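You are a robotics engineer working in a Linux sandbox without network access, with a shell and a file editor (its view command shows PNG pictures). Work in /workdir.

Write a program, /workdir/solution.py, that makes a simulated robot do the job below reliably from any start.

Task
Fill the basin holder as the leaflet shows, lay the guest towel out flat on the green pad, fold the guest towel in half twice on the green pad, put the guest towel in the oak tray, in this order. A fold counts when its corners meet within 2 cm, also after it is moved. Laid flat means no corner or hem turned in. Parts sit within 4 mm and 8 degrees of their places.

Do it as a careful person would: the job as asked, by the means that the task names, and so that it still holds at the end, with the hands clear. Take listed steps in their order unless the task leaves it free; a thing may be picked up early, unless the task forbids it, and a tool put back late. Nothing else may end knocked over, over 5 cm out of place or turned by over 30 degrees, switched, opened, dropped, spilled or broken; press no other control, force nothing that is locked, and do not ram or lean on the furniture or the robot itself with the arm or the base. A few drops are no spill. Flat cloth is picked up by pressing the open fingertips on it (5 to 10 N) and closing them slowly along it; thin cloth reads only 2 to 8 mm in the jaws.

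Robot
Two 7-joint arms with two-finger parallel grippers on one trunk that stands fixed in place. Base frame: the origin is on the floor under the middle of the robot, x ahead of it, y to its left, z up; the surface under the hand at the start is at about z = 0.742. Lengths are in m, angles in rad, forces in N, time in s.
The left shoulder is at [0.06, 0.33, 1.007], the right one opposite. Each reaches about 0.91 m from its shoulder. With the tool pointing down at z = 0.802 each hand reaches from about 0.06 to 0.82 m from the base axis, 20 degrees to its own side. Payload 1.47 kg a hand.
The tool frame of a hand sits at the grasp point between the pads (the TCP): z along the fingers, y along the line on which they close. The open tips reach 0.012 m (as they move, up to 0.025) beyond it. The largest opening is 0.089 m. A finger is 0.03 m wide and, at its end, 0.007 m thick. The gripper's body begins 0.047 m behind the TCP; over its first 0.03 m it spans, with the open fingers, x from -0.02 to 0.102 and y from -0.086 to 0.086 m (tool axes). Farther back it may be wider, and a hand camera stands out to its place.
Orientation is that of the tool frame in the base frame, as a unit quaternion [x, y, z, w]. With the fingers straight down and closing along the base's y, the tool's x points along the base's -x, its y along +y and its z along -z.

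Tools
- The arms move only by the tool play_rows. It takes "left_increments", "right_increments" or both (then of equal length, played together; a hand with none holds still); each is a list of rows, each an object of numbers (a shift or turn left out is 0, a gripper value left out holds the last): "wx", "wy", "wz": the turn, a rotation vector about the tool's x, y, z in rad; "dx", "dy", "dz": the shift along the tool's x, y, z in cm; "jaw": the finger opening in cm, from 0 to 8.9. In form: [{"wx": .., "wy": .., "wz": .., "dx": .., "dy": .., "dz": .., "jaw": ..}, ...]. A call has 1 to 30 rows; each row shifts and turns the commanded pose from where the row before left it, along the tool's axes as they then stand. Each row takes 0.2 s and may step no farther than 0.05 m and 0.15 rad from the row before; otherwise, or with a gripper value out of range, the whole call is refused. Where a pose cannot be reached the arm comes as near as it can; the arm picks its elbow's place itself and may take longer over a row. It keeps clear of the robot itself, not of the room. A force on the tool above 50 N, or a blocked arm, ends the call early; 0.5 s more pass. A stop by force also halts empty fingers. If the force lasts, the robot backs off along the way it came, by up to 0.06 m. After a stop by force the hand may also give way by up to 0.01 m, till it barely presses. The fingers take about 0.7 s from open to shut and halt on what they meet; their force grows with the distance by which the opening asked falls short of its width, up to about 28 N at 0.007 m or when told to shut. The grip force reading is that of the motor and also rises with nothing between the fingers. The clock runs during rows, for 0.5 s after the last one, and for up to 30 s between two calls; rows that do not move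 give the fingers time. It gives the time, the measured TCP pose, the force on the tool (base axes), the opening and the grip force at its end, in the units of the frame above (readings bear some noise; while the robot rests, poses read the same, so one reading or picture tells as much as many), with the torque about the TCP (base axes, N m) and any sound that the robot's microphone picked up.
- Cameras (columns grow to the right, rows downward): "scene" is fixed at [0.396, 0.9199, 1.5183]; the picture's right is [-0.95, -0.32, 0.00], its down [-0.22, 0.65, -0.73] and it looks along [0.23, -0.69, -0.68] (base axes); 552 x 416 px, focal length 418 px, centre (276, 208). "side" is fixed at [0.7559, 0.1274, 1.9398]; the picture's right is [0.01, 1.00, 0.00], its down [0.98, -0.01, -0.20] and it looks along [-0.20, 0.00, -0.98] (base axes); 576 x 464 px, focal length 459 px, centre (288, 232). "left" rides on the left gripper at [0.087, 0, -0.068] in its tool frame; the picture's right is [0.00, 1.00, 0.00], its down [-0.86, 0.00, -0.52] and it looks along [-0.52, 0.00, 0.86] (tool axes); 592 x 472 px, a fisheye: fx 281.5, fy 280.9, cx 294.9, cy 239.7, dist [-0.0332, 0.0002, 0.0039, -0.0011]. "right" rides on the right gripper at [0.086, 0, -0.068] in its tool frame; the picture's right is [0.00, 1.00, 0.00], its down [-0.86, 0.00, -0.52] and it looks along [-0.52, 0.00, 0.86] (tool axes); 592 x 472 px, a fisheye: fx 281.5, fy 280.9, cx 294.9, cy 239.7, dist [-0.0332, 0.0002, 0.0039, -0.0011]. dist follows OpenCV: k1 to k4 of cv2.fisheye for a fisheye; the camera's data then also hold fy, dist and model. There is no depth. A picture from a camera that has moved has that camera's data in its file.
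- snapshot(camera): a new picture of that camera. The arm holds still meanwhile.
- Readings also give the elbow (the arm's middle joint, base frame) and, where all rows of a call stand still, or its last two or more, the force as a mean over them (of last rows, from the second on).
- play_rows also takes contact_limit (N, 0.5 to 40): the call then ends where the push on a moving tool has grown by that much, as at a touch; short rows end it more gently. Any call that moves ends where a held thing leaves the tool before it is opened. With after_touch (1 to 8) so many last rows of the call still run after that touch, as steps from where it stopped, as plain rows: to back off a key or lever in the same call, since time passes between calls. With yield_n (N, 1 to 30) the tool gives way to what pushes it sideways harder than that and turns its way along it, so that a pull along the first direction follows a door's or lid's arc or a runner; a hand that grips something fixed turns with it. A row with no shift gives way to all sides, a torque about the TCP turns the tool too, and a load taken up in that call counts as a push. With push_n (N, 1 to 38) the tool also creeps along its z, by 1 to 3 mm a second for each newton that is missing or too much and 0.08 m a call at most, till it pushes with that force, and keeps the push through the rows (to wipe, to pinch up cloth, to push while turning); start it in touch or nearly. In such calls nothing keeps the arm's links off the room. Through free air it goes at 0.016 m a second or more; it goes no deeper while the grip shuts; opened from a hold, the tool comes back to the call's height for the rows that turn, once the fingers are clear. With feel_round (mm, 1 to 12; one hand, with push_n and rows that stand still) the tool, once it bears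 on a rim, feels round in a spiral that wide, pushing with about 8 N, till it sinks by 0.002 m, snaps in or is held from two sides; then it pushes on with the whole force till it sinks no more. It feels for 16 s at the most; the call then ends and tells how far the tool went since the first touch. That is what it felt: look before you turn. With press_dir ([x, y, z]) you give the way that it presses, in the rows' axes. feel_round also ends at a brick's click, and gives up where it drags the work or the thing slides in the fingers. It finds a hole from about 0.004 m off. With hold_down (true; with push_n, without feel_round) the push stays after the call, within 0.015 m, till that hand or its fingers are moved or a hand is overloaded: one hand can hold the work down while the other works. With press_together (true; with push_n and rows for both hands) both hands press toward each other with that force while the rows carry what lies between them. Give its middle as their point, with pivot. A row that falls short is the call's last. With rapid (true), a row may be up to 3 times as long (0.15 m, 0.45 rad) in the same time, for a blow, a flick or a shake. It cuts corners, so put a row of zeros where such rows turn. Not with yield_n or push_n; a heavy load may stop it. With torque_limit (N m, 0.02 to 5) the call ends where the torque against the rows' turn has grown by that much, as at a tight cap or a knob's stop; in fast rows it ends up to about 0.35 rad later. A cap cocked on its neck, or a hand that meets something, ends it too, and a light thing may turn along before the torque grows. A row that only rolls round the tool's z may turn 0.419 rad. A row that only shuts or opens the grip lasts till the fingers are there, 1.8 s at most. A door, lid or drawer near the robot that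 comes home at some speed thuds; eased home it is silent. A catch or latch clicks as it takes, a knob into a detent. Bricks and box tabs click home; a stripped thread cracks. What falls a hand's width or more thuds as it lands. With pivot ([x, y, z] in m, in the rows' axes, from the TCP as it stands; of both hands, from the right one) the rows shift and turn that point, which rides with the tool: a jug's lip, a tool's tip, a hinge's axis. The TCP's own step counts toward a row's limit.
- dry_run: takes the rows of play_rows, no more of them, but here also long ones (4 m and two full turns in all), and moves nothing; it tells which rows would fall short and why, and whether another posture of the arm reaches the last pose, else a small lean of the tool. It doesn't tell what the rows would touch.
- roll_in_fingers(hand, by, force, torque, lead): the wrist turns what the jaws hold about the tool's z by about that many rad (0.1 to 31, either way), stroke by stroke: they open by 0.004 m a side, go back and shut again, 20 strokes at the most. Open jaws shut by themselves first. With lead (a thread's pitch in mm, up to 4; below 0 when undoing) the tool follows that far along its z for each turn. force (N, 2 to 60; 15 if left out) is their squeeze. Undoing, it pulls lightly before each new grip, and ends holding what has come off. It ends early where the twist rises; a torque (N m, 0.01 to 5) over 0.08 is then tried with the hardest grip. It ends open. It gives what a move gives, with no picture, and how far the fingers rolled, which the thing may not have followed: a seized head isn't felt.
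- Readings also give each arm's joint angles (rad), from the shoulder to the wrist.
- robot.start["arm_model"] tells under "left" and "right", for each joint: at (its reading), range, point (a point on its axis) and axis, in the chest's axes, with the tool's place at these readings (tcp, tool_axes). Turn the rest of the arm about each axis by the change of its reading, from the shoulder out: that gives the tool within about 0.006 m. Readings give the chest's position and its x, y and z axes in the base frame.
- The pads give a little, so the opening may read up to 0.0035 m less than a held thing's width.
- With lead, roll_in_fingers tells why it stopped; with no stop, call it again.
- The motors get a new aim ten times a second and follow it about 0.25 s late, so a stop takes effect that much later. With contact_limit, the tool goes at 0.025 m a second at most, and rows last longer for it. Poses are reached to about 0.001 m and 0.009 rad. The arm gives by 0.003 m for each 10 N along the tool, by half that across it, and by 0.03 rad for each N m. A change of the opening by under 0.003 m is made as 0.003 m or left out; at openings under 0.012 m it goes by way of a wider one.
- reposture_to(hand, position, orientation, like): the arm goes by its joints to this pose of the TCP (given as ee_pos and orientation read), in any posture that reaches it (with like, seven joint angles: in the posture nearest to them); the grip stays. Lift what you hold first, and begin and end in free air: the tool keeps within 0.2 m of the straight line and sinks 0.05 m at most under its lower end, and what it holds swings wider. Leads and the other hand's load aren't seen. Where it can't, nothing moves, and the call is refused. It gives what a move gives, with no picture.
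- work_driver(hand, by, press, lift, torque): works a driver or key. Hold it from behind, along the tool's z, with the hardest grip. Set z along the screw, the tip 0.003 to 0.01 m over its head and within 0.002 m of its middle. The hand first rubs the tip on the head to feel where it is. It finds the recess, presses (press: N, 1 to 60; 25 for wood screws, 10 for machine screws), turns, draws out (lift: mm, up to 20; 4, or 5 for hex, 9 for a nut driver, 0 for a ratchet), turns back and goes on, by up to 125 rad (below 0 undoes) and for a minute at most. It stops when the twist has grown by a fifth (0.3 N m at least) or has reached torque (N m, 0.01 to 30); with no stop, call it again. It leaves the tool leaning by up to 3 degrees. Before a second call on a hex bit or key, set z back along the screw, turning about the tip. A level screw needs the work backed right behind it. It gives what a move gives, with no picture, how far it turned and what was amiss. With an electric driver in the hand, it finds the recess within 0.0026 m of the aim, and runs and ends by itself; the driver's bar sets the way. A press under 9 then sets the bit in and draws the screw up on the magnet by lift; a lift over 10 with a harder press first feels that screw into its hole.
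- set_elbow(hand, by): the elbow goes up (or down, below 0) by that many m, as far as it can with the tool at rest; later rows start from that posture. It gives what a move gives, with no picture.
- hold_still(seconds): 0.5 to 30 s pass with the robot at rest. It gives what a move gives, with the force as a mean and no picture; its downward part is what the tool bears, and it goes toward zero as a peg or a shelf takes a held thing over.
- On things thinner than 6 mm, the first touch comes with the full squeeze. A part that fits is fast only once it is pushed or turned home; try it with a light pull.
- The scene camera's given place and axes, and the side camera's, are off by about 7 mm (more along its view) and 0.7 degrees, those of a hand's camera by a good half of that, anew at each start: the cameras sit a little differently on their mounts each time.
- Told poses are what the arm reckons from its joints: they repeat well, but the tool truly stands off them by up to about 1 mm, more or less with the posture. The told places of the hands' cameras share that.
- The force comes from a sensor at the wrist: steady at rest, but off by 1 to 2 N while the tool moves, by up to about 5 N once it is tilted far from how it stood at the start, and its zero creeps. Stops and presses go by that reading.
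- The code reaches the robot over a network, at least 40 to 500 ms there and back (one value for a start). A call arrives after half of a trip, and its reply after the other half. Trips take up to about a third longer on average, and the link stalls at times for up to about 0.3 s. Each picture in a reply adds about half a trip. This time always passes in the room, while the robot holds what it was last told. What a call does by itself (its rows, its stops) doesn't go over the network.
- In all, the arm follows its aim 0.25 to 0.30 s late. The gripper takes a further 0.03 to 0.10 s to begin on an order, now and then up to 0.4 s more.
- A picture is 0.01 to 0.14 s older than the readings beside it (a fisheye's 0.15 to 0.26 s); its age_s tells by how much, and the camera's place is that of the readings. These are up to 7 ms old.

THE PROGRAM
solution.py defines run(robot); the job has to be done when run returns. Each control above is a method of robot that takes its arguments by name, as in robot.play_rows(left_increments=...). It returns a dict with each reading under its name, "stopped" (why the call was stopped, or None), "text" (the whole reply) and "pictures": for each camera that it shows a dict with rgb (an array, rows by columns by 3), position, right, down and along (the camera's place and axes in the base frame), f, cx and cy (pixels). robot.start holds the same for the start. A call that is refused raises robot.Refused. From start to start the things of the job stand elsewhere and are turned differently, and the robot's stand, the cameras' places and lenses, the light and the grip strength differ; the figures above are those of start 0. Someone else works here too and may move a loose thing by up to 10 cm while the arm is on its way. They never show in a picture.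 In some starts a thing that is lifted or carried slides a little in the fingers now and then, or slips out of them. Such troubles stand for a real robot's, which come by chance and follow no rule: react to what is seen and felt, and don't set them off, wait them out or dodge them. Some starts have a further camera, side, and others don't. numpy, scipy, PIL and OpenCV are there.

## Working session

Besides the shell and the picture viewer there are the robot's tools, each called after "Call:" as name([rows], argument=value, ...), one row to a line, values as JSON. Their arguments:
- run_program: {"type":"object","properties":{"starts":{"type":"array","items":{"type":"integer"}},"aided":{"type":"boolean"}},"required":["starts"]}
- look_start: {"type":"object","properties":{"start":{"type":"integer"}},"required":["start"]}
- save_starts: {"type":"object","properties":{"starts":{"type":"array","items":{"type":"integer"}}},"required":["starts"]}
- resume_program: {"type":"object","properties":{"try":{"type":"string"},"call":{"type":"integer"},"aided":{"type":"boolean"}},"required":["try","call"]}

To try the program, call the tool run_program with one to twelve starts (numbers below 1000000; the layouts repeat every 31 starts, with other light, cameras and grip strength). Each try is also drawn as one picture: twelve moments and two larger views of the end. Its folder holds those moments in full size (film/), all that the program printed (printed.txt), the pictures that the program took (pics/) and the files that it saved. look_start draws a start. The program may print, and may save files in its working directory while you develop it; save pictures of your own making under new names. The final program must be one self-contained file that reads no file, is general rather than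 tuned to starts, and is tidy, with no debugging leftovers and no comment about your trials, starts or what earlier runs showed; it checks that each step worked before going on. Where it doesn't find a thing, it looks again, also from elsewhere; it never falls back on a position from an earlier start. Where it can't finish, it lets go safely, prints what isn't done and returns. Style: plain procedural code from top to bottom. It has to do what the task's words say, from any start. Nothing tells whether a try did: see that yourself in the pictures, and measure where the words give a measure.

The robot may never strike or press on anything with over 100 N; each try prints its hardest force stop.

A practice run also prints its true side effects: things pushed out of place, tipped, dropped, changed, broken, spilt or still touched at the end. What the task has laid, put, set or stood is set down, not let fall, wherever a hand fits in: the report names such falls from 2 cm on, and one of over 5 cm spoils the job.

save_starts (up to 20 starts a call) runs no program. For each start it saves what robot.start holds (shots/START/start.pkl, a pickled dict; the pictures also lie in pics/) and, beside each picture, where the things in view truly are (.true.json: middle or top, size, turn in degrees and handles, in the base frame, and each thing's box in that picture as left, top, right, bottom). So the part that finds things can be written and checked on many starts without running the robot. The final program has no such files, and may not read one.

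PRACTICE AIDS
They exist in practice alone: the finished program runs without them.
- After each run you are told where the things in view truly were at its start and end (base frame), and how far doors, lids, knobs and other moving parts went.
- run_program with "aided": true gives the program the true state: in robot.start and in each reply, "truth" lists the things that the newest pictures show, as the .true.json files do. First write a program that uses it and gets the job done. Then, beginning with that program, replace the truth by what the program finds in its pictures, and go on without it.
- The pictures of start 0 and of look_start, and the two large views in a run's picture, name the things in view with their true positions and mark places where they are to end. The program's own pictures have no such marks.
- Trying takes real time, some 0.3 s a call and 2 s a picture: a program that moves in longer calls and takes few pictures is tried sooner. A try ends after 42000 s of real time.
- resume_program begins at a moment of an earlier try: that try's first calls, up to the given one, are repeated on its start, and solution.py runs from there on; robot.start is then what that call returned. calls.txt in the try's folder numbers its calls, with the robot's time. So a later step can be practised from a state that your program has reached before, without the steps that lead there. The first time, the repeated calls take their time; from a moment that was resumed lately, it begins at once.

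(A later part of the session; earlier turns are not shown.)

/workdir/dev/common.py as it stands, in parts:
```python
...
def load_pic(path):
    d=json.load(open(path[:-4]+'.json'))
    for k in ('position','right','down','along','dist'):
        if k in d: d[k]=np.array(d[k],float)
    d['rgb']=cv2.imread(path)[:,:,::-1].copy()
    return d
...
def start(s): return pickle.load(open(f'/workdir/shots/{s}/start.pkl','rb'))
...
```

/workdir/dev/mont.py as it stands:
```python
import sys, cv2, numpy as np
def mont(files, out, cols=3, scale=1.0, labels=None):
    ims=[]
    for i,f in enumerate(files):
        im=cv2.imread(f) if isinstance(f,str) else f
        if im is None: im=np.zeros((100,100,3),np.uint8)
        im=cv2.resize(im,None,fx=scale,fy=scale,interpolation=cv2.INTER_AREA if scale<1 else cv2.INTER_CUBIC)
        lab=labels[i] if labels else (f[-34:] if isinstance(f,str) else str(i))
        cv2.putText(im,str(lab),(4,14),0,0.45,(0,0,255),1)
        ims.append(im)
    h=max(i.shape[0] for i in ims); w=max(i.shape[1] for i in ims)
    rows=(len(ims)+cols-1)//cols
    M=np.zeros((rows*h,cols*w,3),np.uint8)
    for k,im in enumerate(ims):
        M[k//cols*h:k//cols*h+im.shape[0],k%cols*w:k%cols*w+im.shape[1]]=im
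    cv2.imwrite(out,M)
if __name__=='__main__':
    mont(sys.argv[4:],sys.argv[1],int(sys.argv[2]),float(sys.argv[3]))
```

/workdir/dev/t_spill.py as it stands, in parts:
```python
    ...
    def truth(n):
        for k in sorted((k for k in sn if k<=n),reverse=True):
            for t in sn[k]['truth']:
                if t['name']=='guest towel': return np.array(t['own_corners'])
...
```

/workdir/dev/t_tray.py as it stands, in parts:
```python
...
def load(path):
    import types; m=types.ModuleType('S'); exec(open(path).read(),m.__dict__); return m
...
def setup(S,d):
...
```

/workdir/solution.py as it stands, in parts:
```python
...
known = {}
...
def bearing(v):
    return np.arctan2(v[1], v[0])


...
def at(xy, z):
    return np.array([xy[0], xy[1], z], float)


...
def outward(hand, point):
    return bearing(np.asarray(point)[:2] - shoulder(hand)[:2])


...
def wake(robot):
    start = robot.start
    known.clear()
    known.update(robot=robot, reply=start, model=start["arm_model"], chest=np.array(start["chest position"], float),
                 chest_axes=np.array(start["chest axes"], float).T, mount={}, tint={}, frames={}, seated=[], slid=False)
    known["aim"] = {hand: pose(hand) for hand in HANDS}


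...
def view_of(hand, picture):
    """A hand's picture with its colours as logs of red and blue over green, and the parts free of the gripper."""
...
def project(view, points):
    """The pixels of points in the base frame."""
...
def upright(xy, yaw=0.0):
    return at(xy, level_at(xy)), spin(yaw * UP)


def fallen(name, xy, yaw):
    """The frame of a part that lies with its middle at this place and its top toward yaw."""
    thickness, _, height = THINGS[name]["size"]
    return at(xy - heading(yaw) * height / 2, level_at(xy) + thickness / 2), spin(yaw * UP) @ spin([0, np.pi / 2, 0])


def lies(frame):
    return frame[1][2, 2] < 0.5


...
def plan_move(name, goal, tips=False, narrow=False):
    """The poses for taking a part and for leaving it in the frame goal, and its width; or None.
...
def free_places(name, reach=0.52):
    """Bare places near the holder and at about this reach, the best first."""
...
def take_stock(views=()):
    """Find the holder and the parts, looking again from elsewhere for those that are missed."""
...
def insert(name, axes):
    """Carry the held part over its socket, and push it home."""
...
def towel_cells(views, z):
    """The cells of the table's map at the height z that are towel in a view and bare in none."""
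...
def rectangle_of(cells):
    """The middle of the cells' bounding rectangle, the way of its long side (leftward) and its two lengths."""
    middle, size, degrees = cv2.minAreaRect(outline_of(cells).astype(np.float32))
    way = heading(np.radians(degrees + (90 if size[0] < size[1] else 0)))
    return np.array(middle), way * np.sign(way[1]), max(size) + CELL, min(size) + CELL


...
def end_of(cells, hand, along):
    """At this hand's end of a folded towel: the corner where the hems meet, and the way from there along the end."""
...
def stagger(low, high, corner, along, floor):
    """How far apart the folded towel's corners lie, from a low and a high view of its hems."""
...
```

View /workdir/v/a.png

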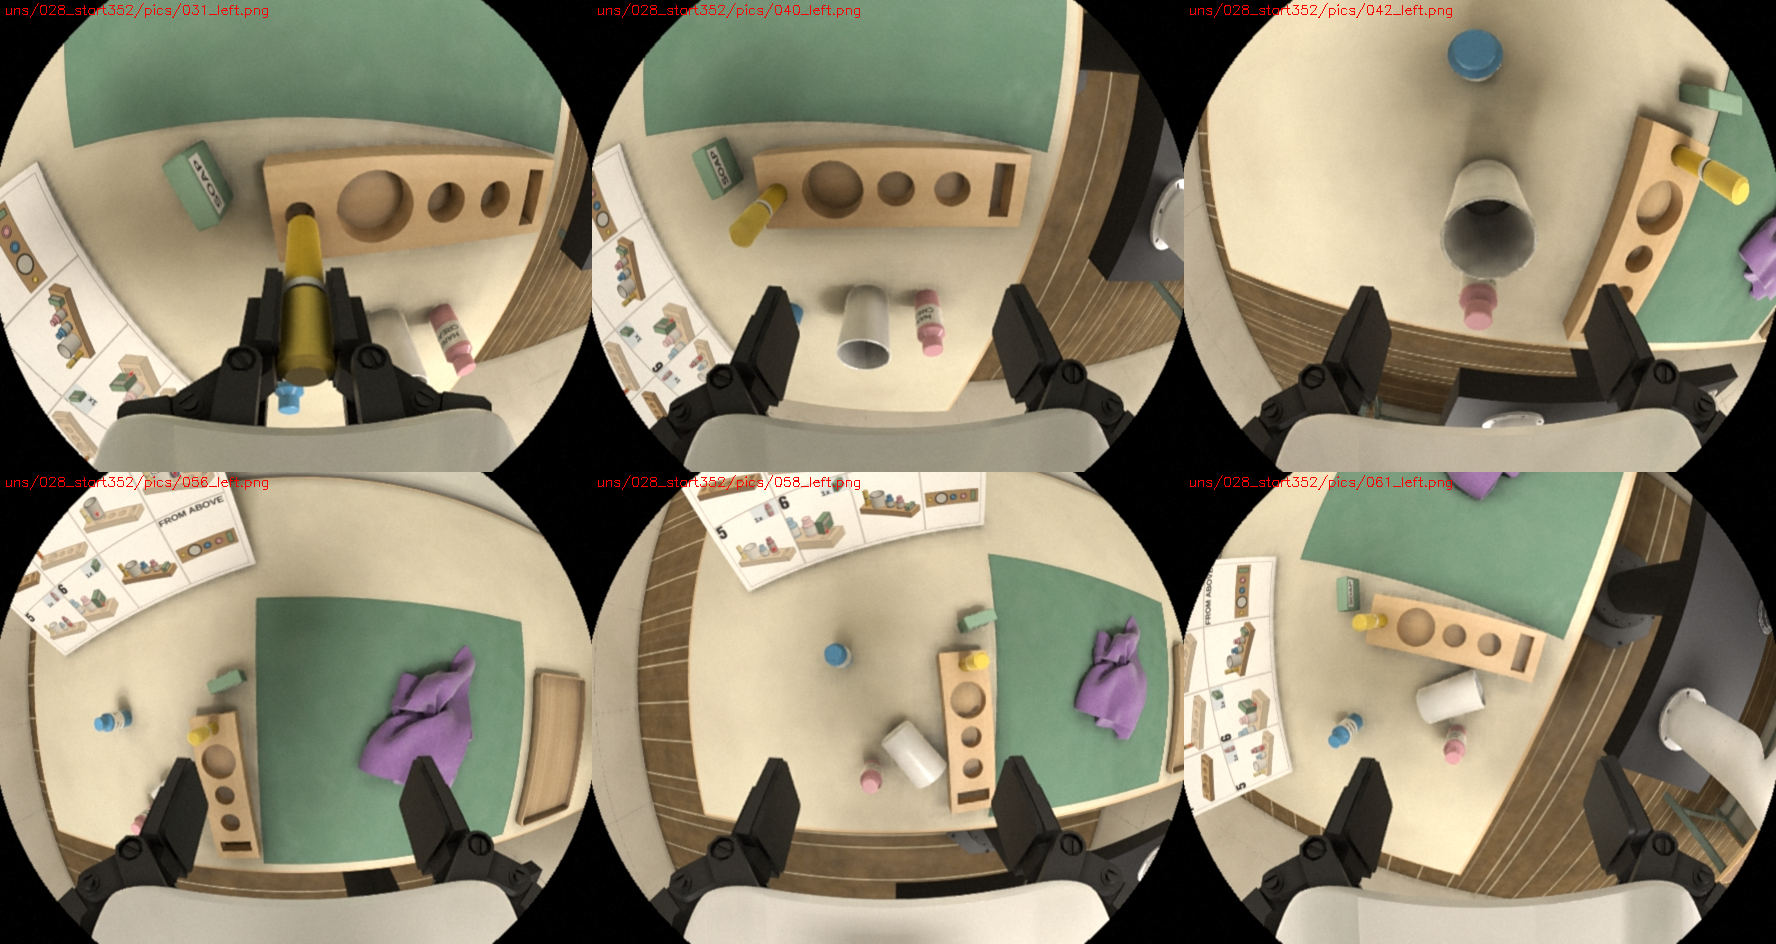

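```bash
cd /workdir; cat dev/common.py; cat dev/build.sh; cat > dev/t_block.py <<'E'
import sys,time; sys.path.insert(0,'/workdir/dev')
from t_tray import *
from common import start
np.set_printoptions(precision=3,suppress=True,linewidth=200)
def prep(S,d='runs/028_start352',names=('056','058','061')):
    setup(S,d); K=S.known; keep=dict(K)
    class R: pass
    R.start=start(int(d.split('start')[1])%31); S.wake(R); K.update(keep)
    V=[S.view_of('left',load_pic(f'{d}/pics/{n}_left.png')) for n in names]
    S.take_stock(V)
    return V
if __name__=='__main__':
    S=load(sys.argv[1]); prep(S); K=S.known
    for n,f in K['frames'].items(): print(n,f[0],S.lies(f),np.degrees(S.bearing(f[1][:,2] if S.lies(f) else f[1][:,0])))
    name=S.BEAKER; frames=dict(K['frames'])
    for drop in [None]+list(frames):
        if drop==name: continue
        K['frames']={k:v for k,v in frames.items() if k!=drop or k==S.HOLDER}
        if drop==S.HOLDER: K['frames'][drop]=(frames[drop][0]+[0,-.2,0],frames[drop][1])
        t=time.time()
        ups=[bool(S.plan_move(name,S.upright(xy,S.outward('left',xy)))) for xy in S.free_places(name,.62)]
        ly=[bool(S.plan_move(name,S.fallen(name,xy,S.outward('left',xy)+1.8))) for xy in S.free_places(name)]
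        print(drop,sum(ups),sum(ly),round(time.time()-t,1))
E
python3 dev/t_block.py solution.py
```

```text
import json,glob,pickle,numpy as np,cv2
def load_pic(path):
    d=json.load(open(path[:-4]+'.json'))
    for k in ('position','right','down','along','dist'):
        if k in d: d[k]=np.array(d[k],float)
    d['rgb']=cv2.imread(path)[:,:,::-1].copy()
    return d
def truth(s):
    T={}
    for f in glob.glob(f'/workdir/shots/{s}/pics/*.true.json'):
        for t in json.load(open(f))['things']: T[t['name']]=t
    return T
def start(s): return pickle.load(open(f'/workdir/shots/{s}/start.pkl','rb'))
def project(c,P):
    P=np.asarray(P,float)-c['position']
    x,y,z=P@c['right'],P@c['down'],P@c['along']
    if c.get('model')=='fisheye':
        r=np.hypot(x,y)+1e-12;th=np.arctan2(r,z);k=c['dist']
        td=th*(1+k[0]*th**2+k[1]*th**4+k[2]*th**6+k[3]*th**8)
        return np.stack([c['cx']+c['f']*td*x/r,c['cy']+c['fy']*td*y/r],-1)
    return np.stack([c['cx']+c['f']*x/z,c['cy']+c['f']*y/z],-1)
def save(p,rgb): cv2.imwrite(p,np.ascontiguousarray(rgb[:,:,::-1]))
#!/bin/bash
# usage: build.sh [final] files...
cd /workdir
if [ "$1" = final ]; then shift; cat dev/p0_head.py "$@" | grep -v '#DBG' > solution.py
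else cat dev/p0_head.py dev/dbg.py "$@" > solution.py; fi
python3 -m py_compile solution.py && wc -l solution.py
basin holder [0.503 0.356 0.741] False -173.85530089952042
toothbrush tube [0.605 0.367 0.75 ] False -173.85530089952042
tooth beaker [0.51  0.467 0.768] True -140.22691475174835
mouthwash bottle [0.617 0.542 0.74 ] False 0.0
hand cream bottle [0.449 0.499 0.74 ] False 0.0
wrapped soap [0.671 0.344 0.74 ] False 21.28754567201543
None 0 0 0.5
basin holder 12 12 1.0
toothbrush tube 0 0 0.4
mouthwash bottle 0 0 0.4
hand cream bottle 0 12 0.5
wrapped soap 0 0 0.5
```

```bash
cd /workdir; for d in runs/02[678]_*; do echo "$d: $(cat $d/printed.txt | sort | uniq -c | cut -c1-110 | tr '\n' '|') $(tail -1 $d/calls.txt)"; done; echo; grep -l "left the tool\|slipped out" runs/0[12]*/printed.txt
```

```text
runs/026_start310:       1 All done.|      1 The towel is not right yet, as a pinch caught no cloth|      1 Trying again, as a move was cut short: stopped in row 5 (left hand): the held thing left the tool; the|      1 Trying again, as a move was cut short: stopped in row 9 (left hand): the held thing left the tool; the|      1 Trying again, as the fingers missed the tooth beaker|      1 Trying again, as the towel shows no side corner|      1 Trying again, as the wrapped soap is not seen in its socket| 417 870.0 s play_rows
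runs/026_start312:       1 All done.| 228 442.6 s play_rows
runs/026_start314:       1 All done.| 234 488.0 s play_rows
runs/026_start316:       1 All done.|      1 Trying again, as a move was cut short: stopped in row 4 (left hand): the held thing left the tool; the| 275 527.6 s play_rows
runs/026_start320:       1 All done.| 225 429.6 s play_rows
runs/026_start321:       1 All done.| 228 494.7 s play_rows
runs/026_start324:       1 All done.| 239 429.1 s play_rows
runs/026_start325:       1 All done.| 238 419.1 s play_rows
runs/026_start327:       1 All done.|      1 Trying again, as a move was cut short: stopped in row 5 (left hand): the held thing left the tool; the|      1 Trying again, as a move was cut short: stopped in row 6 (left hand): the held thing left the tool; the| 261 476.9 s play_rows
runs/026_start332:       1 All done.| 256 496.8 s play_rows
runs/026_start337:       1 All done.| 240 499.8 s play_rows
runs/026_start338:       1 All done.|      1 Trying again, as a move was cut short: stopped in row 5 (left hand): the held thing left the tool; the|      1 Trying again, as a move was cut short: stopped in row 7 (left hand): the held thing left the tool; the|      1 Trying again, as a move was cut short: stopped in row 9 (left hand): the held thing left the tool; the|      1 Trying again, as the fingers missed the tooth beaker| 302 570.6 s play_rows
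runs/027_start311:       1 All done.|      1 Trying again, as a move was cut short: stopped in row 10 (left hand): the held thing left the tool; th| 244 479.4 s play_rows
runs/027_start313:       1 All done.| 226 448.6 s play_rows
runs/027_start315:       1 All done.|      1 The towel is not right yet, as the folded towel's corners are 0.019 m apart|      1 Trying again, as a move was cut short: stopped in row 4 (left hand): the held thing left the tool; the|      1 Trying again, as a move was cut short: stopped in row 7 (left hand): the held thing left the tool; the|      1 Trying again, as the hand cream bottle is not seen in its socket|      1 Trying again, as the towel's top layer could not be pinched|      1 Trying again, as the wrapped soap is not seen in its socket| 493 1077.9 s play_rows
runs/027_start317:       1 All done.|      1 Trying again, as a move was cut short: stopped in row 7 (left hand): the held thing left the tool; the| 273 562.6 s play_rows
runs/027_start319:       1 All done.|      1 The towel is not right yet, as the folded towel's corners are 0.027 m apart|      1 Trying again, as the toothbrush tube is not seen in its socket| 362 700.8 s play_rows
runs/027_start322:       1 All done.|      1 The towel is not right yet, as the folded towel's corners are 0.018 m apart|      1 Trying again, as reposture_to was refused: it found no way there; nothing moved| 476 981.6 s play_rows
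runs/027_start323:       1 All done.| 279 606.0 s play_rows
runs/027_start330:       1 Not done: lay the towel flat, fold the towel twice, put the towel in the tray|      1 Stopping, as the time for the towel has run out|      1 The towel is not right yet, as a pinch caught no cloth|      1 The towel is not right yet, as the folded towel measures 0.170 by 0.143 m|      1 The towel is not right yet, as the folded towel measures 0.170 by 0.148 m|      1 The towel is not right yet, as the folded towel measures 0.171 by 0.149 m|      1 The towel is not right yet, as the folded towel measures 0.173 by 0.153 m|      1 The towel is not right yet, as the folded towel measures 0.180 by 0.149 m|      1 Trying again, as the towel shows no side corner| 961 2097.2 s play_rows
runs/027_start333:       1 All done.|      1 Trying again, as the mouthwash bottle is not seen in its socket| 487 1028.7 s play_rows
runs/027_start334:       1 All done.| 264 464.2 s play_rows
runs/027_start336:       1 All done.| 251 509.5 s play_rows
runs/027_start340:       1 All done.|      1 Trying again, as the wrapped soap is not seen in its socket| 271 508.5 s play_rows
runs/028_start342:       1 All done.| 234 491.7 s play_rows
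runs/028_start349:       1 All done.|      1 Trying again, as the towel shows no side corner| 270 559.0 s play_rows
runs/028_start350:       1 All done.|      1 Trying again, as the fingers missed the tooth beaker|      1 Trying again, as the holder is no longer where it was| 297 647.2 s play_rows
runs/028_start352:       1 Not done: fill the basin holder, lay the towel flat, fold the towel twice, put the towel in the tray|      1 Stopping, as not all parts could be put in the holder|      1 Trying again, as a move was cut short: stopped in row 5 (left hand): the held thing left the tool; the|     16 Trying again, as there is no way to grip the tooth beaker| 156 336.2 s play_rows
runs/028_start357:       1 All done.| 238 485.2 s play_rows
runs/028_start359:       1 All done.|      1 Trying again, as the towel shows no side corner| 363 769.3 s play_rows
runs/028_start360:       1 All done.| 239 413.8 s play_rows
runs/028_start361:       1 All done.| 323 592.7 s play_rows
runs/028_start362:       1 All done.| 232 408.0 s play_rows
runs/028_start364:       1 All done.| 261 470.0 s play_rows
runs/028_start366:       1 All done.| 253 444.6 s play_rows
runs/028_start370:       1 All done.|      1 Trying again, as the hand cream bottle slid down in the fingers| 254 518.6 s play_rows

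runs/015_start29/printed.txt
runs/017_start23/printed.txt
runs/017_start25/printed.txt
runs/017_start55/printed.txt
runs/018_start55/printed.txt
runs/024_start32/printed.txt
runs/024_start36/printed.txt
runs/024_start44/printed.txt
runs/024_start51/printed.txt
runs/024_start74/printed.txt
runs/025_start55/printed.txt
runs/025_start67/printed.txt
runs/026_start310/printed.txt
runs/026_start316/printed.txt
runs/026_start327/printed.txt
runs/026_start338/printed.txt
runs/027_start311/printed.txt
runs/027_start315/printed.txt
runs/027_start317/printed.txt
runs/028_start352/printed.txt
```

```bash
cd /workdir; cat > dev/t_slips.py <<'E'
# pictures of stock-taking after mishaps in the unaided runs
import sys,glob,json,numpy as np,cv2
sys.path.insert(0,'/workdir/dev'); from mont import mont
ims=[];labs=[]
for r in sys.argv[2:]:
    d='/workdir/runs/'+r
    L=sorted(glob.glob(d+'/pics/*_left.json'),key=lambda f:int(f.split('/')[-1].split('_')[0]))
    R=sorted(int(f.split('/')[-1].split('_')[0]) for f in glob.glob(d+'/pics/*_right.json'))
    first_towel=[n for n in R if n>20][0] if [n for n in R if n>20] else 999
    k=0
    for f in L:
        n=int(f.split('/')[-1].split('_')[0]); j=json.load(open(f)); p=np.array(j['position'])
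        if 20<n<first_towel and np.linalg.norm(p-REF)<.01 if (REF:=np.array(json.load(open(L[4]))['position'])) is not None else 0:
            ims.append(cv2.imread(f[:-5]+'.png')[60:460,60:540]); labs.append(f'{r} {n}')
mont(ims,sys.argv[1],6,.66,labs); print(len(ims))
E
python3 dev/t_slips.py v/a.png 026_start310 026_start316 026_start327 026_start338 027_start311 027_start315 027_start317
```

```text
31
```

View /workdir/v/a.png

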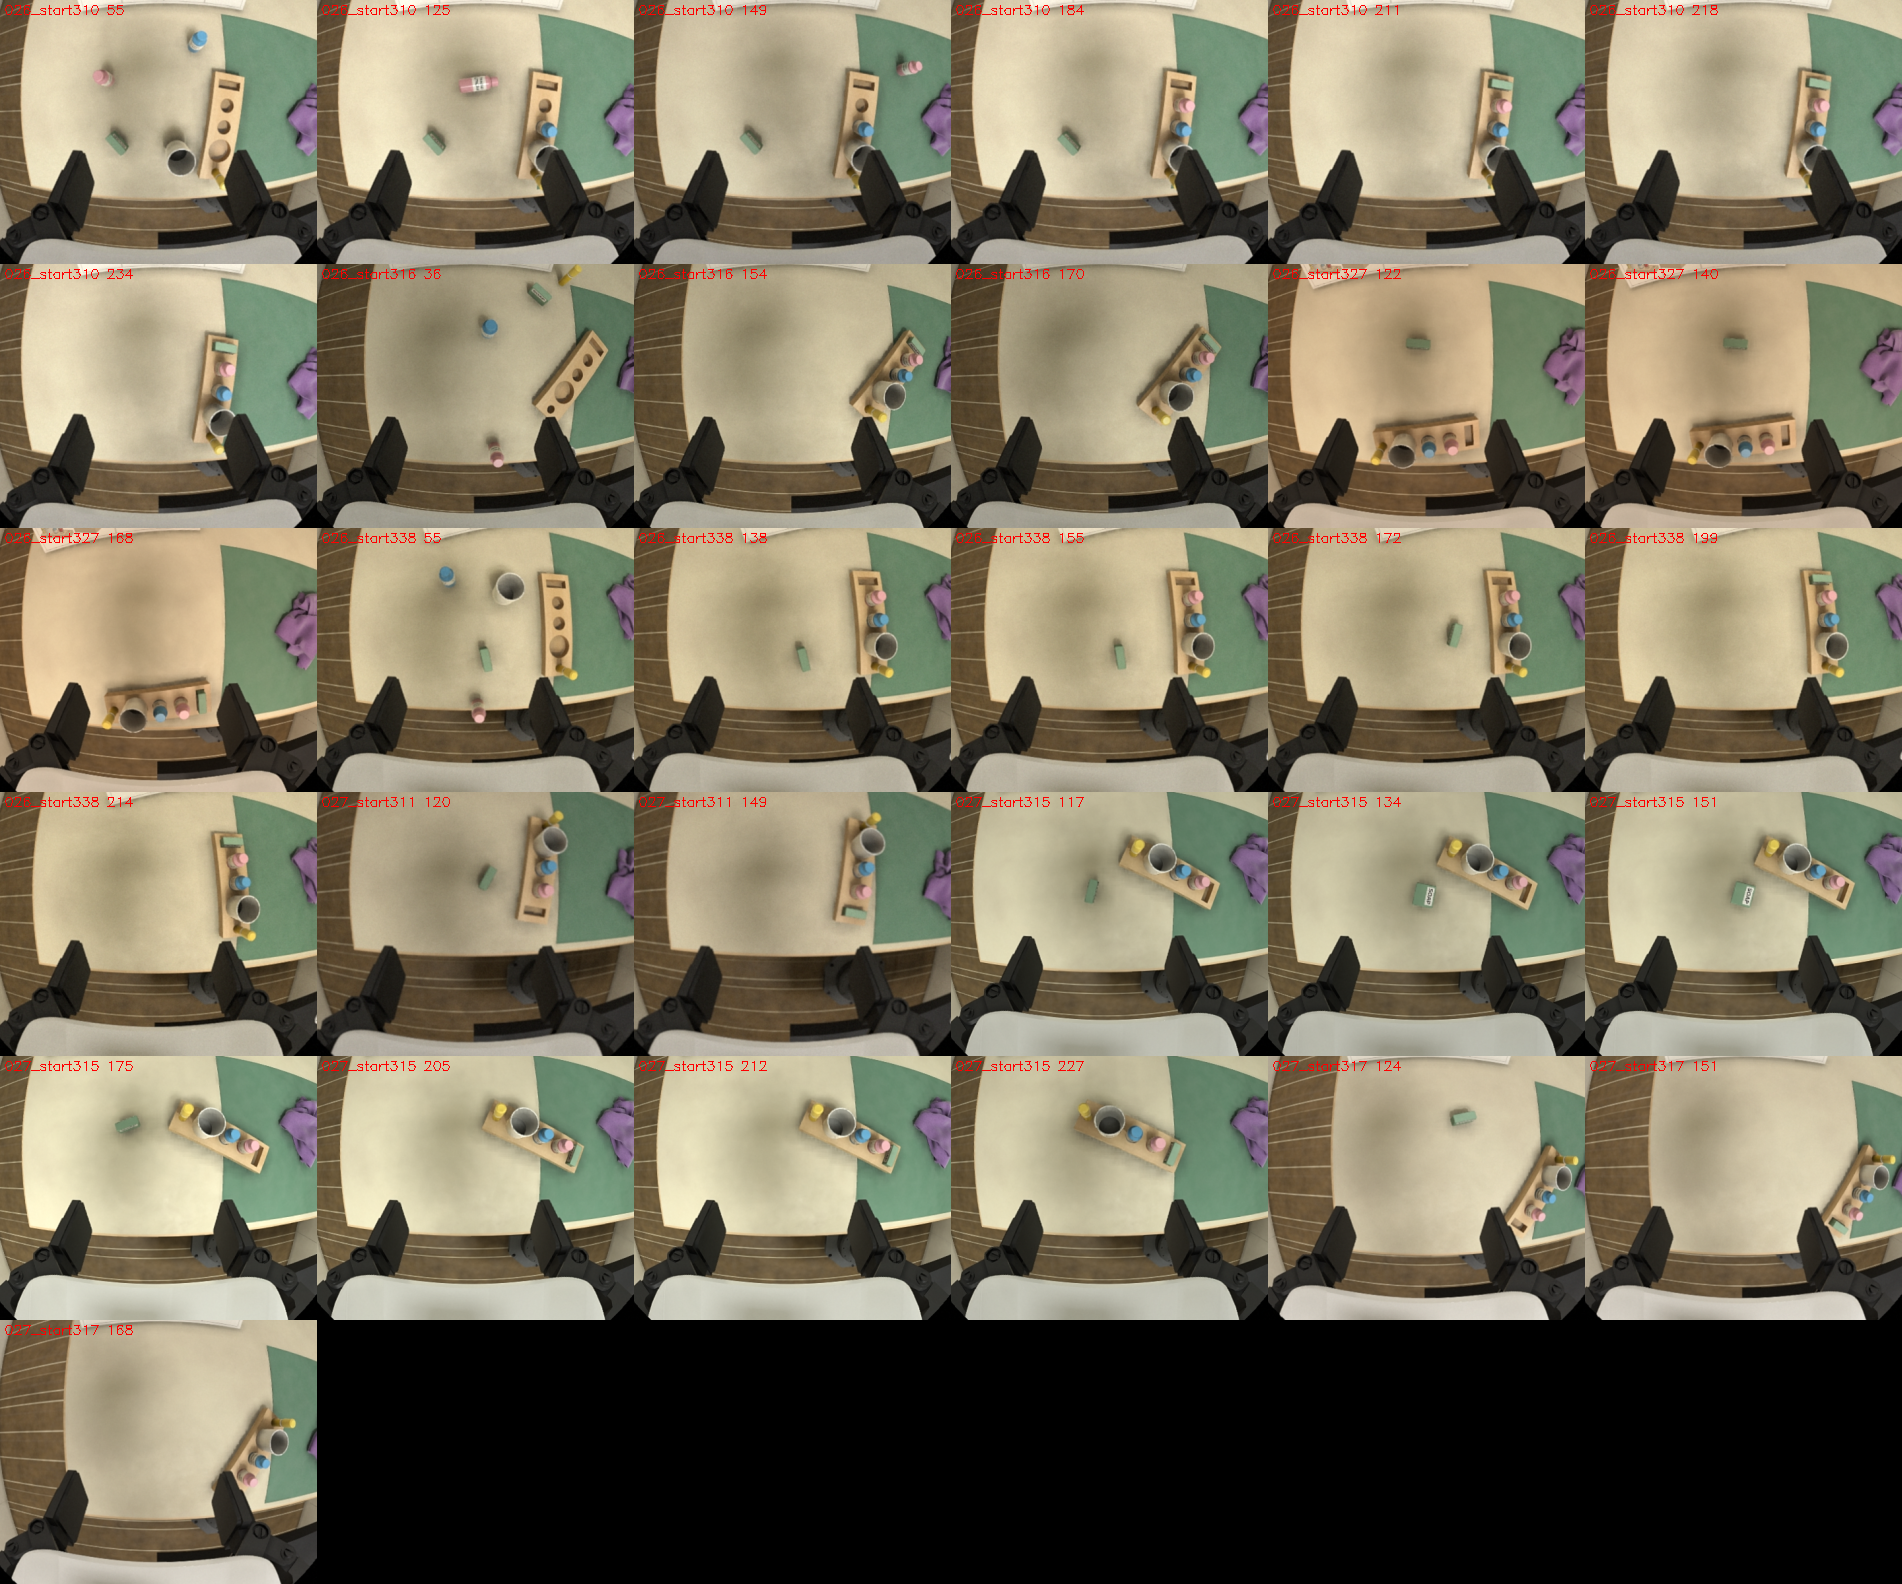

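```bash
cd /workdir; nproc; python3 - <<'E'
import sys; sys.path.insert(0,'dev')
from common import *
T=truth(11)
for k,v in T.items(): print(k,{a:b for a,b in v.items() if a not in('box',)})
E
cat dev/t_spill.py | head -60
```

```text
2
basin holder {'name': 'basin holder', 'centre': [0.504, 0.355, 0.755], 'size': [0.243, 0.072, 0.03], 'yaw': -174.0, 'tilt': 0, 'foot_top_z': [0.74, 0.77]}
toothbrush tube {'name': 'toothbrush tube', 'centre': [0.718, 0.491, 0.79], 'size': [0.02, 0.02, 0.1], 'yaw': -90.0, 'tilt': 0, 'foot_top_z': [0.74, 0.84]}
tooth beaker {'name': 'tooth beaker', 'centre': [0.518, 0.509, 0.783], 'size': [0.056, 0.055, 0.085], 'yaw': 89.0, 'tilt': 0, 'foot_top_z': [0.74, 0.825]}
mouthwash bottle {'name': 'mouthwash bottle', 'centre': [0.617, 0.542, 0.782], 'size': [0.03, 0.03, 0.083], 'yaw': -160.0, 'tilt': 0, 'foot_top_z': [0.74, 0.823]}
hand cream bottle {'name': 'hand cream bottle', 'centre': [0.449, 0.499, 0.782], 'size': [0.03, 0.03, 0.083], 'yaw': 149.0, 'tilt': 0, 'foot_top_z': [0.74, 0.823]}
wrapped soap {'name': 'wrapped soap', 'centre': [0.672, 0.343, 0.762], 'size': [0.018, 0.05, 0.045], 'yaw': 22.0, 'tilt': 0, 'foot_top_z': [0.74, 0.785]}
guest towel {'name': 'guest towel', 'centre': [0.594, 0.037, 0.765], 'corners': [[0.48, -0.003, 0.76], [0.723, -0.054, 0.746], [0.684, 0.082, 0.745], [0.54, 0.15, 0.749]], 'top_z': 0.802, 'own_corners': [[0.483, 0.002, 0.745], [0.587, -0.043, 0.745], [0.739, -0.045, 0.745], [0.503, 0.016, 0.791]], 'lies_open': 0.25}
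green pad {'name': 'green pad', 'top': [0.578, 0.05, 0.742], 'size': [0.5, 0.44], 'yaw': -90.0}
towel tray {'name': 'towel tray', 'top': [0.538, -0.34, 0.746], 'size': [0.203, 0.318], 'yaw': -90.0}
from ov import *
rows=[]
for d in sorted(glob.glob('/workdir/runs/025_start*')):
    run=d.split('/')[-1]; log=open(d+'/log.txt').read()
    setup(int(run.split('start')[1]),run); sn=snaps(run); S.choose_spot()
    ev=re.findall(r'c(\d+)\] == (flat|fold1|fold2)',log)
    def truth(n):
        for k in sorted((k for k in sn if k<=n),reverse=True):
            for t in sn[k]['truth']:
                if t['name']=='guest towel': return np.array(t['own_corners'])
    def cells(n,layers): return S.towel_cells([restore(sn[n-1]),restore(sn[n])],S.PAD_Z+(layers-.3)*S.LAYER)
    for (a,x),(b,y),(c,z) in zip(ev,ev[1:],ev[2:]):
        if (x,y,z)!=('flat','fold1','fold2'): continue
        a,b,c=int(a),int(b),int(c); A,B=cells(a,1),cells(b,2); TA,TB,TC=truth(a),truth(b),truth(c)
        co=S.corners_of(A,S.known['along']); al=S.unit(co['left',-1]-co['right',-1]); n=S.across(al); out=f'{run[-2:]} ';idx={}
        for h in S.HANDS:
            lo=np.argmin(np.linalg.norm(TA[:,:2]-co[h,-1],axis=1)); up=np.argmin(np.linalg.norm(TA[:,:2]-co[h,1],axis=1)); idx[h]=lo,up
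            ea,eb=S.end_of(A,h,al)[0],S.end_of(B,h,S.rectangle_of(B)[1])[0]
            out+=f"| {h[0]} moved {1000*(TB[lo]-TA[lo])[:2]@n:3.0f},{1000*(TB[lo]-TA[lo])[:2]@al:3.0f} true over {1000*(TB[up]-TB[lo])[:2]@n:3.0f} est {1000*(eb-ea)@n:4.1f} outl-lower {1000*(eb-TB[lo,:2])@n:4.1f} "
        L1,L4=idx['left'][0],idx['right'][0]
        print(out,f"| L4-L1 side {1000*(TC[L4]-TC[L1])[:2]@n:3.0f} along {1000*(TC[L4]-TC[L1])[:2]@al:3.0f} pull {1000*(TC[L1]-TB[L1])[:2].round(3)}")
```

```bash
cd /workdir; cat dev/r028.txt; cat dev/judge.py; cat dev/bias.py; cat dev/cv_data2.py; cat dev/cv_show2.py; cat dev/t_stag3.py; for s in 364 349 370; do ls runs/028_start$s/pics/*right.png | tail -4; done
```

```text
judge(361,(.598,.315,15),(.599,.315,.757,17),[(.501,.287,.8),(.549,.302,.793),(.601,.317,.791),(.647,.331,.791),(.691,.344,.772)],-164,[[0.739,-0.266,0.749],[0.748,-0.265,0.755],[0.75,-0.269,0.76],[0.738,-0.264,0.767]])
judge(364,(.744,.213,-122),(.743,.213,.757,-121),[(.795,.302,.799),(.769,.258,.792),(.742,.211,.791),(.718,.171,.792),(.693,.131,.774)],-121,[[0.739,-0.407,0.749],[0.741,-0.407,0.754],[0.748,-0.389,0.75],[0.735,-0.403,0.767]])
judge(342,(.63,.32,174),(.631,.32,.755,173),[(.733,.307,.798),(.683,.314,.791),(.629,.32,.789),(.581,.326,.789),(.535,.333,.77)],-8,[[0.732,-0.327,0.749],[0.736,-0.326,0.755],[0.743,-0.332,0.759],[0.73,-0.328,0.766]])
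judge(350,(.5,.264,123),(.471,.23,.757,142),[(.552,.168,.8),(.512,.199,.793),(.469,.232,.791),(.431,.262,.791),(.395,.29,.772)],-38,[[0.586,-0.332,0.749],[0.593,-0.335,0.753],[0.594,-0.338,0.759],[0.582,-0.334,0.769]])
judge(349,(.449,.217,0),(.449,.216,.755,0),[(.346,.216,.798),(.398,.216,.791),(.451,.215,.789),(.499,.216,.789),(.545,.216,.77)],0,[[0.582,-0.433,0.765],[0.599,-0.438,0.758],[0.591,-0.447,0.755],[0.591,-0.44,0.749]])
judge(357,(.487,.376,169),(.489,.375,.755,169),[(.589,.356,.798),(.54,.365,.791),(.487,.375,.789),(.44,.384,.789),(.394,.393,.77)],-11,[[0.636,-0.336,0.749],[0.644,-0.342,0.752],[0.643,-0.339,0.757],[0.635,-0.338,0.765]])
judge(359,(.591,.255,12),(.59,.255,.756,12),[(.49,.235,.799),(.54,.245,.792),(.593,.257,.791),(.64,.266,.79),(.684,.275,.771)],-168,[[0.682,-0.382,0.749],[0.689,-0.382,0.754],[0.69,-0.387,0.76],[0.68,-0.386,0.767]])
judge(360,(.633,.42,95),(.633,.42,.755,94),[(.64,.317,.798),(.636,.369,.791),(.633,.423,.789),(.63,.469,.789),(.627,.515,.77)],94,[[0.685,-0.438,0.749],[0.69,-0.439,0.754],[0.692,-0.438,0.76],[0.682,-0.43,0.766]])
judge(362,(.492,.318,3),(.493,.317,.755,2),[(.39,.312,.798),(.442,.314,.791),(.496,.317,.789),(.544,.319,.789),(.589,.321,.77)],-178,[[0.634,-0.388,0.749],[0.639,-0.389,0.754],[0.644,-0.385,0.76],[0.63,-0.385,0.767]])
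judge(366,(.493,.244,-1),(.494,.242,.755,0),[(.391,.242,.798),(.443,.242,.791),(.496,.242,.789),(.544,.241,.789),(.591,.241,.77)],0,[[0.581,-0.44,0.749],[0.586,-0.443,0.753],[0.589,-0.436,0.758],[0.582,-0.438,0.766]])
judge(370,(.51,.282,2),(.51,.282,.755,2),[(.408,.279,.798),(.459,.28,.791),(.512,.282,.789),(.562,.284,.789),(.607,.286,.77)],2,[[0.642,-0.397,0.749],[0.648,-0.392,0.754],[0.654,-0.383,0.757],[0.644,-0.383,0.765]])
import numpy as np,sys
SO=[-.1028,-.0518,.0021,.05,.0962]; H=[.044,.0365,.0355,.0355,.0165]
def judge(n,h0,h,parts,soap_yaw,corners):
    a=np.radians(h[3]); u=np.array([np.cos(a),np.sin(a)])
    off=[np.linalg.norm(np.r_[np.array(p[:2])-(np.array(h[:2])+s*u),p[2]-h[2]-z]) for p,s,z in zip(parts,SO,H)]
    c=np.array(corners); m=np.linalg.norm(c[:,None,:2]-c[None,:,:2],axis=-1).max()
    print(n,'parts off mm',np.round(1000*np.array(off),1),'soap deg',(soap_yaw-h[3]+90)%180-90,'| holder moved %.0f mm %d deg'%(1000*np.hypot(h[0]-h0[0],h[1]-h0[1]),(h[3]-h0[2]+180)%360-180),'| corners %.1f mm'%(1000*m))
exec(open(sys.argv[1]).read())
import numpy as np,sys
R=[]
def judge(n,h0,h,p,s,c):
    c=np.array(c); left=None
    c=c[np.argsort(c[:,2])]; r=1000*(c[1:]-c[0]); R.append(r)
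    d=lambda a,b,k=2:1000*np.linalg.norm((c[a]-c[b])[:k])
    print(n,' '.join('(%3d,%3d)'%(x,y) for x,y,z in np.rint(r)),'z',np.rint(r[:,2]).astype(int),'| 12:%2d 34:%2d 14:%2d 23:%2d 13:%2d 24:%2d | 3D14 %.1f'%(d(0,1),d(2,3),d(0,3),d(1,2),d(0,2),d(1,3),d(0,3,3)))
for f in sys.argv[1:]: exec(open(f).read())
R=np.array(R); print('mean',R.mean(0).round(1).tolist()); print('sd',R.std(0).round(1).tolist())
# corner views of unaided runs (final tray view, true end corners) -> /tmp/cv2.pkl
from t_tray import *
import pickle
S=load('final_v1.txt'); out=[]
for run in sys.argv[1:]:
    T={}
    def judge(n,h0,h,p,s,c): T[n]=np.array(c)
    exec(open(f'r{run}.txt').read())
    for n in T:
        if n==330: continue
        d=f'/workdir/runs/{run}_start{n}'; R=setup(S,d)
        S.view_of('right',load_pic(R[-3])); top=S.view_of('right',load_pic(R[-2]))
        cells=S.towel_cells([top],S.TRAY_FLOOR+3.7*S.LAYER); al=S.rectangle_of(cells)[1]; al=al*np.sign(al[0])
        corner,_=S.end_of(cells,'left',al)
        out.append(dict(run=f'{run}_start{n}',n=0,corner=corner,along=al,floor=S.TRAY_FLOOR,file=R[-1],top=R[-2],T=T[n],mount=dict(S.known['mount']),tint=dict(S.known['tint'])))
pickle.dump(out,open('/tmp/cv2.pkl','wb')); print(len(out))
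from t_tray import *
import pickle
S=load('final_v1.txt')
D=pickle.load(open('/tmp/cv2.pkl','rb'))
def view(d,k='file'):
    S.known['mount']=d['mount']; S.known['tint']=dict(d['tint']); return S.view_of('right',load_pic(d[k]))
if __name__=='__main__':
    ims=[]
    for d in D:
        v=view(d); al=d['along']; U,Z=np.meshgrid(np.arange(-.055,.025,.00033),np.arange(.045,-.012,-.00033))
        P=S.on_z(d['corner']+U[...,None]*al,d['floor']+Z)
        px=S.project(v,P).astype('f4'); im=cv2.remap(v['rgb'],px,None,cv2.INTER_CUBIC); im=np.clip(im*1.35,0,255).astype('u1')[...,::-1].copy()
        o,_=S.camera_pose(v); n=S.at(S.across(al),0)
        for c in d['T']:
            r=c-o; q=o+r*((S.at(d['corner'],0)-o)@n)/(r@n)
            cv2.circle(im,(int(((q[:2]-d['corner'])@al+.055)/.00033),int((.045-q[2]+d['floor'])/.00033)),2,(0,255,255),-1)
        M=np.linalg.norm(d['T'][:,None,:2]-d['T'][None,:,:2],axis=-1).max()
        st=np.rint(1000*S.stagger(v,d['corner'],al,d['floor'])).astype(int)
        cv2.putText(im,f"{d['run'][-3:]} {1000*M:.0f} {st}",(2,12),0,.45,(255,255,255)); ims.append(im)
    print(np.round(o-S.at(d['corner'],d['floor']),3))
    while len(ims)%6: ims.append(ims[0]*0)
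    cv2.imwrite('/tmp/m.png',np.vstack([np.hstack(ims[i:i+6]) for i in range(0,len(ims),6)]))
import cv_show2,pickle,sys
from cv_show2 import *
import t_tray,re,types
src=open('../solution.py').read().replace('    return np.linalg.norm([top, bottom, between]','    known["parts"]=top,bottom,between\n    return np.linalg.norm([top, bottom, between]')
S=types.ModuleType('S'); exec(src,S.__dict__); cv_show2.S=S
out=[]
for d in pickle.load(open('/tmp/cv.pkl','rb'))+D:
    al=d['along']; T=d['T']; M=1000*np.linalg.norm(T[:,None,:2]-T[None,:,:2],axis=-1).max()
    lo=view(d); hi=view(d,'high' if d.get('high') else 'top' if d.get('top') else 'file')
    try: e=1000*S.stagger(lo,hi,d['corner'],al,d['floor']); p=np.rint(1000*np.array(S.known['parts'])).astype(int).tolist()
    except S.Trouble as t: e,p=99,str(t)[-15:]
    out.append((M,e,f"{d['run'][1:3]}/{d['run'][-3:]} {'tray' if d['floor']>.745 else 'pad '} {'H' if d.get('high') else 'T' if d.get('top') else '-'} true {M:4.1f} est {e:4.1f} {p}"))
for M,e,l in sorted(out):
    if M>16.5 or e>16.5: print(l)
E=np.array([e-M for M,e,l in out if M<24 and e<99 and ' - ' not in l]); print(len(E),E.mean(),E.std(),E.min(),E.max())
runs/028_start364/pics/264_right.png
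runs/028_start364/pics/271_right.png
runs/028_start364/pics/275_right.png
runs/028_start364/pics/277_right.png
runs/028_start349/pics/289_right.png
runs/028_start349/pics/297_right.png
runs/028_start349/pics/300_right.png
runs/028_start349/pics/302_right.png
runs/028_start370/pics/273_right.png
runs/028_start370/pics/281_right.png
runs/028_start370/pics/284_right.png
runs/028_start370/pics/286_right.png
```

```bash
cd /workdir/dev; cat > cv_data3.py <<'E'
# corner views of v2+ runs (final tray views, true end corners) -> /tmp/cv3.pkl
from t_tray import *
import pickle
S=load('final_v2.txt'); out=[]
for run in sys.argv[1:]:
    T={}
    def judge(n,h0,h,p,s,c): T[n]=np.array(c)
    exec(open(f'r{run}.txt').read())
    for n in T:
        d=f'/workdir/runs/{run}_start{n}'; R=setup(S,d)
        for f in R[-9:-3]: S.view_of('right',load_pic(f))
        top=S.view_of('right',load_pic(R[-3]))
        cells=S.towel_cells([top],S.TRAY_FLOOR+3.7*S.LAYER); al=S.rectangle_of(cells)[1]; al=al*np.sign(al[0])
        corner,_=S.end_of(cells,'left',al)
        out.append(dict(run=f'{run}_start{n}',n=0,corner=corner,along=al,floor=S.TRAY_FLOOR,file=R[-2],high=R[-1],top=R[-3],T=T[n],mount=dict(S.known['mount']),tint=dict(S.known['tint'])))
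pickle.dump(out,open('/tmp/cv3.pkl','wb')); print(len(out))
E
python3 cv_data3.py 028; ls -la /tmp/cv*.pkl
cat > cv_show3.py <<'E'
from t_tray import *
import pickle,types
from mont import mont
src=open('../solution.py').read().replace('    return np.linalg.norm([top, bottom, between]','    known["parts"]=top,bottom,between\n    return np.linalg.norm([top, bottom, between]')
S=types.ModuleType('S'); exec(src,S.__dict__)
def view(d,k='file'):
    S.known['mount']=d['mount']; S.known['tint']=dict(d['tint']); return S.view_of('right',load_pic(d[k]))
def crop(d,k,w=60,sc=3.4):
    v=view(d,k); c=S.project(v,S.at(d['corner']-.012*d['along'],d['floor']+.012))
    M=np.array([[sc,0,-sc*(c[0]-w)],[0,sc,-sc*(c[1]-w*.8)]])
    im=cv2.warpAffine(v['rgb'],M,(int(2*w*sc),int(1.6*w*sc)),flags=cv2.INTER_CUBIC); im=np.clip(im*1.3,0,255).astype('u1')[...,::-1].copy()
    T=d['T'][np.argsort(d['T'][:,2])]
    for i,p in enumerate(S.project(v,T)): cv2.circle(im,tuple((M@[*p,1]).astype(int).tolist()),2,[(0,255,255),(0,255,0),(255,255,0),(255,255,255)][i],-1)
    return im
if __name__=='__main__':
    D=pickle.load(open('/tmp/cv3.pkl','rb')); ims=[];labs=[]
    for d in D:
        T=d['T']; M=1000*np.linalg.norm(T[:,None,:2]-T[None,:,:2],axis=-1).max()
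        e=1000*S.stagger(view(d),view(d,'high'),d['corner'],d['along'],d['floor']); p=np.rint(1000*np.array(S.known['parts'])).astype(int).tolist()
        print(d['run'],round(M,1),round(e,1),p)
        if d['run'][-3:] in sys.argv[1:]:
            ims+=[crop(d,k,*a) for k,a in(('file',(60,3.4)),('high',(40,5.1)),('top',(30,6.8)))]; labs+=[f"{d['run'][-3:]} {M:.0f} est {e:.0f}"]*3
    mont(ims,'../v/a.png',3,1,labs)
E
python3 cv_show3.py 364 349 370 361
```

```text
11
-rw-r--r-- 1 agent agent 30277 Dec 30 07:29 /tmp/cv.pkl
-rw-r--r-- 1 agent agent 14336 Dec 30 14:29 /tmp/cv2.pkl
-rw-r--r-- 1 agent agent  7523 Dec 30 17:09 /tmp/cv3.pkl
028_start361 13.0 13.9 [[12, 0], [2, 0], [10, -10]]
028_start364 20.1 17.5 [[18, 0], [1, 0], [16, 3]]
028_start342 13.6 12.5 [[13, 0], [12, 3], [1, 1]]
028_start350 12.6 13.0 [[13, 0], [9, 5], [4, 5]]
028_start349 17.7 16.5 [[16, 1], [11, 0], [6, -8]]
028_start357 10.0 9.0 [[9, 0], [8, 0], [1, 0]]
028_start359 10.0 11.0 [[11, 0], [9, 0], [3, 3]]
028_start360 12.8 14.4 [[10, 10], [8, 0], [2, -12]]
028_start362 14.0 15.0 [[15, 0], [13, 0], [2, -4]]
028_start366 8.9 10.5 [[8, 0], [10, 0], [-2, -2]]
028_start370 18.4 16.4 [[11, 0], [2, 0], [9, -14]]
```

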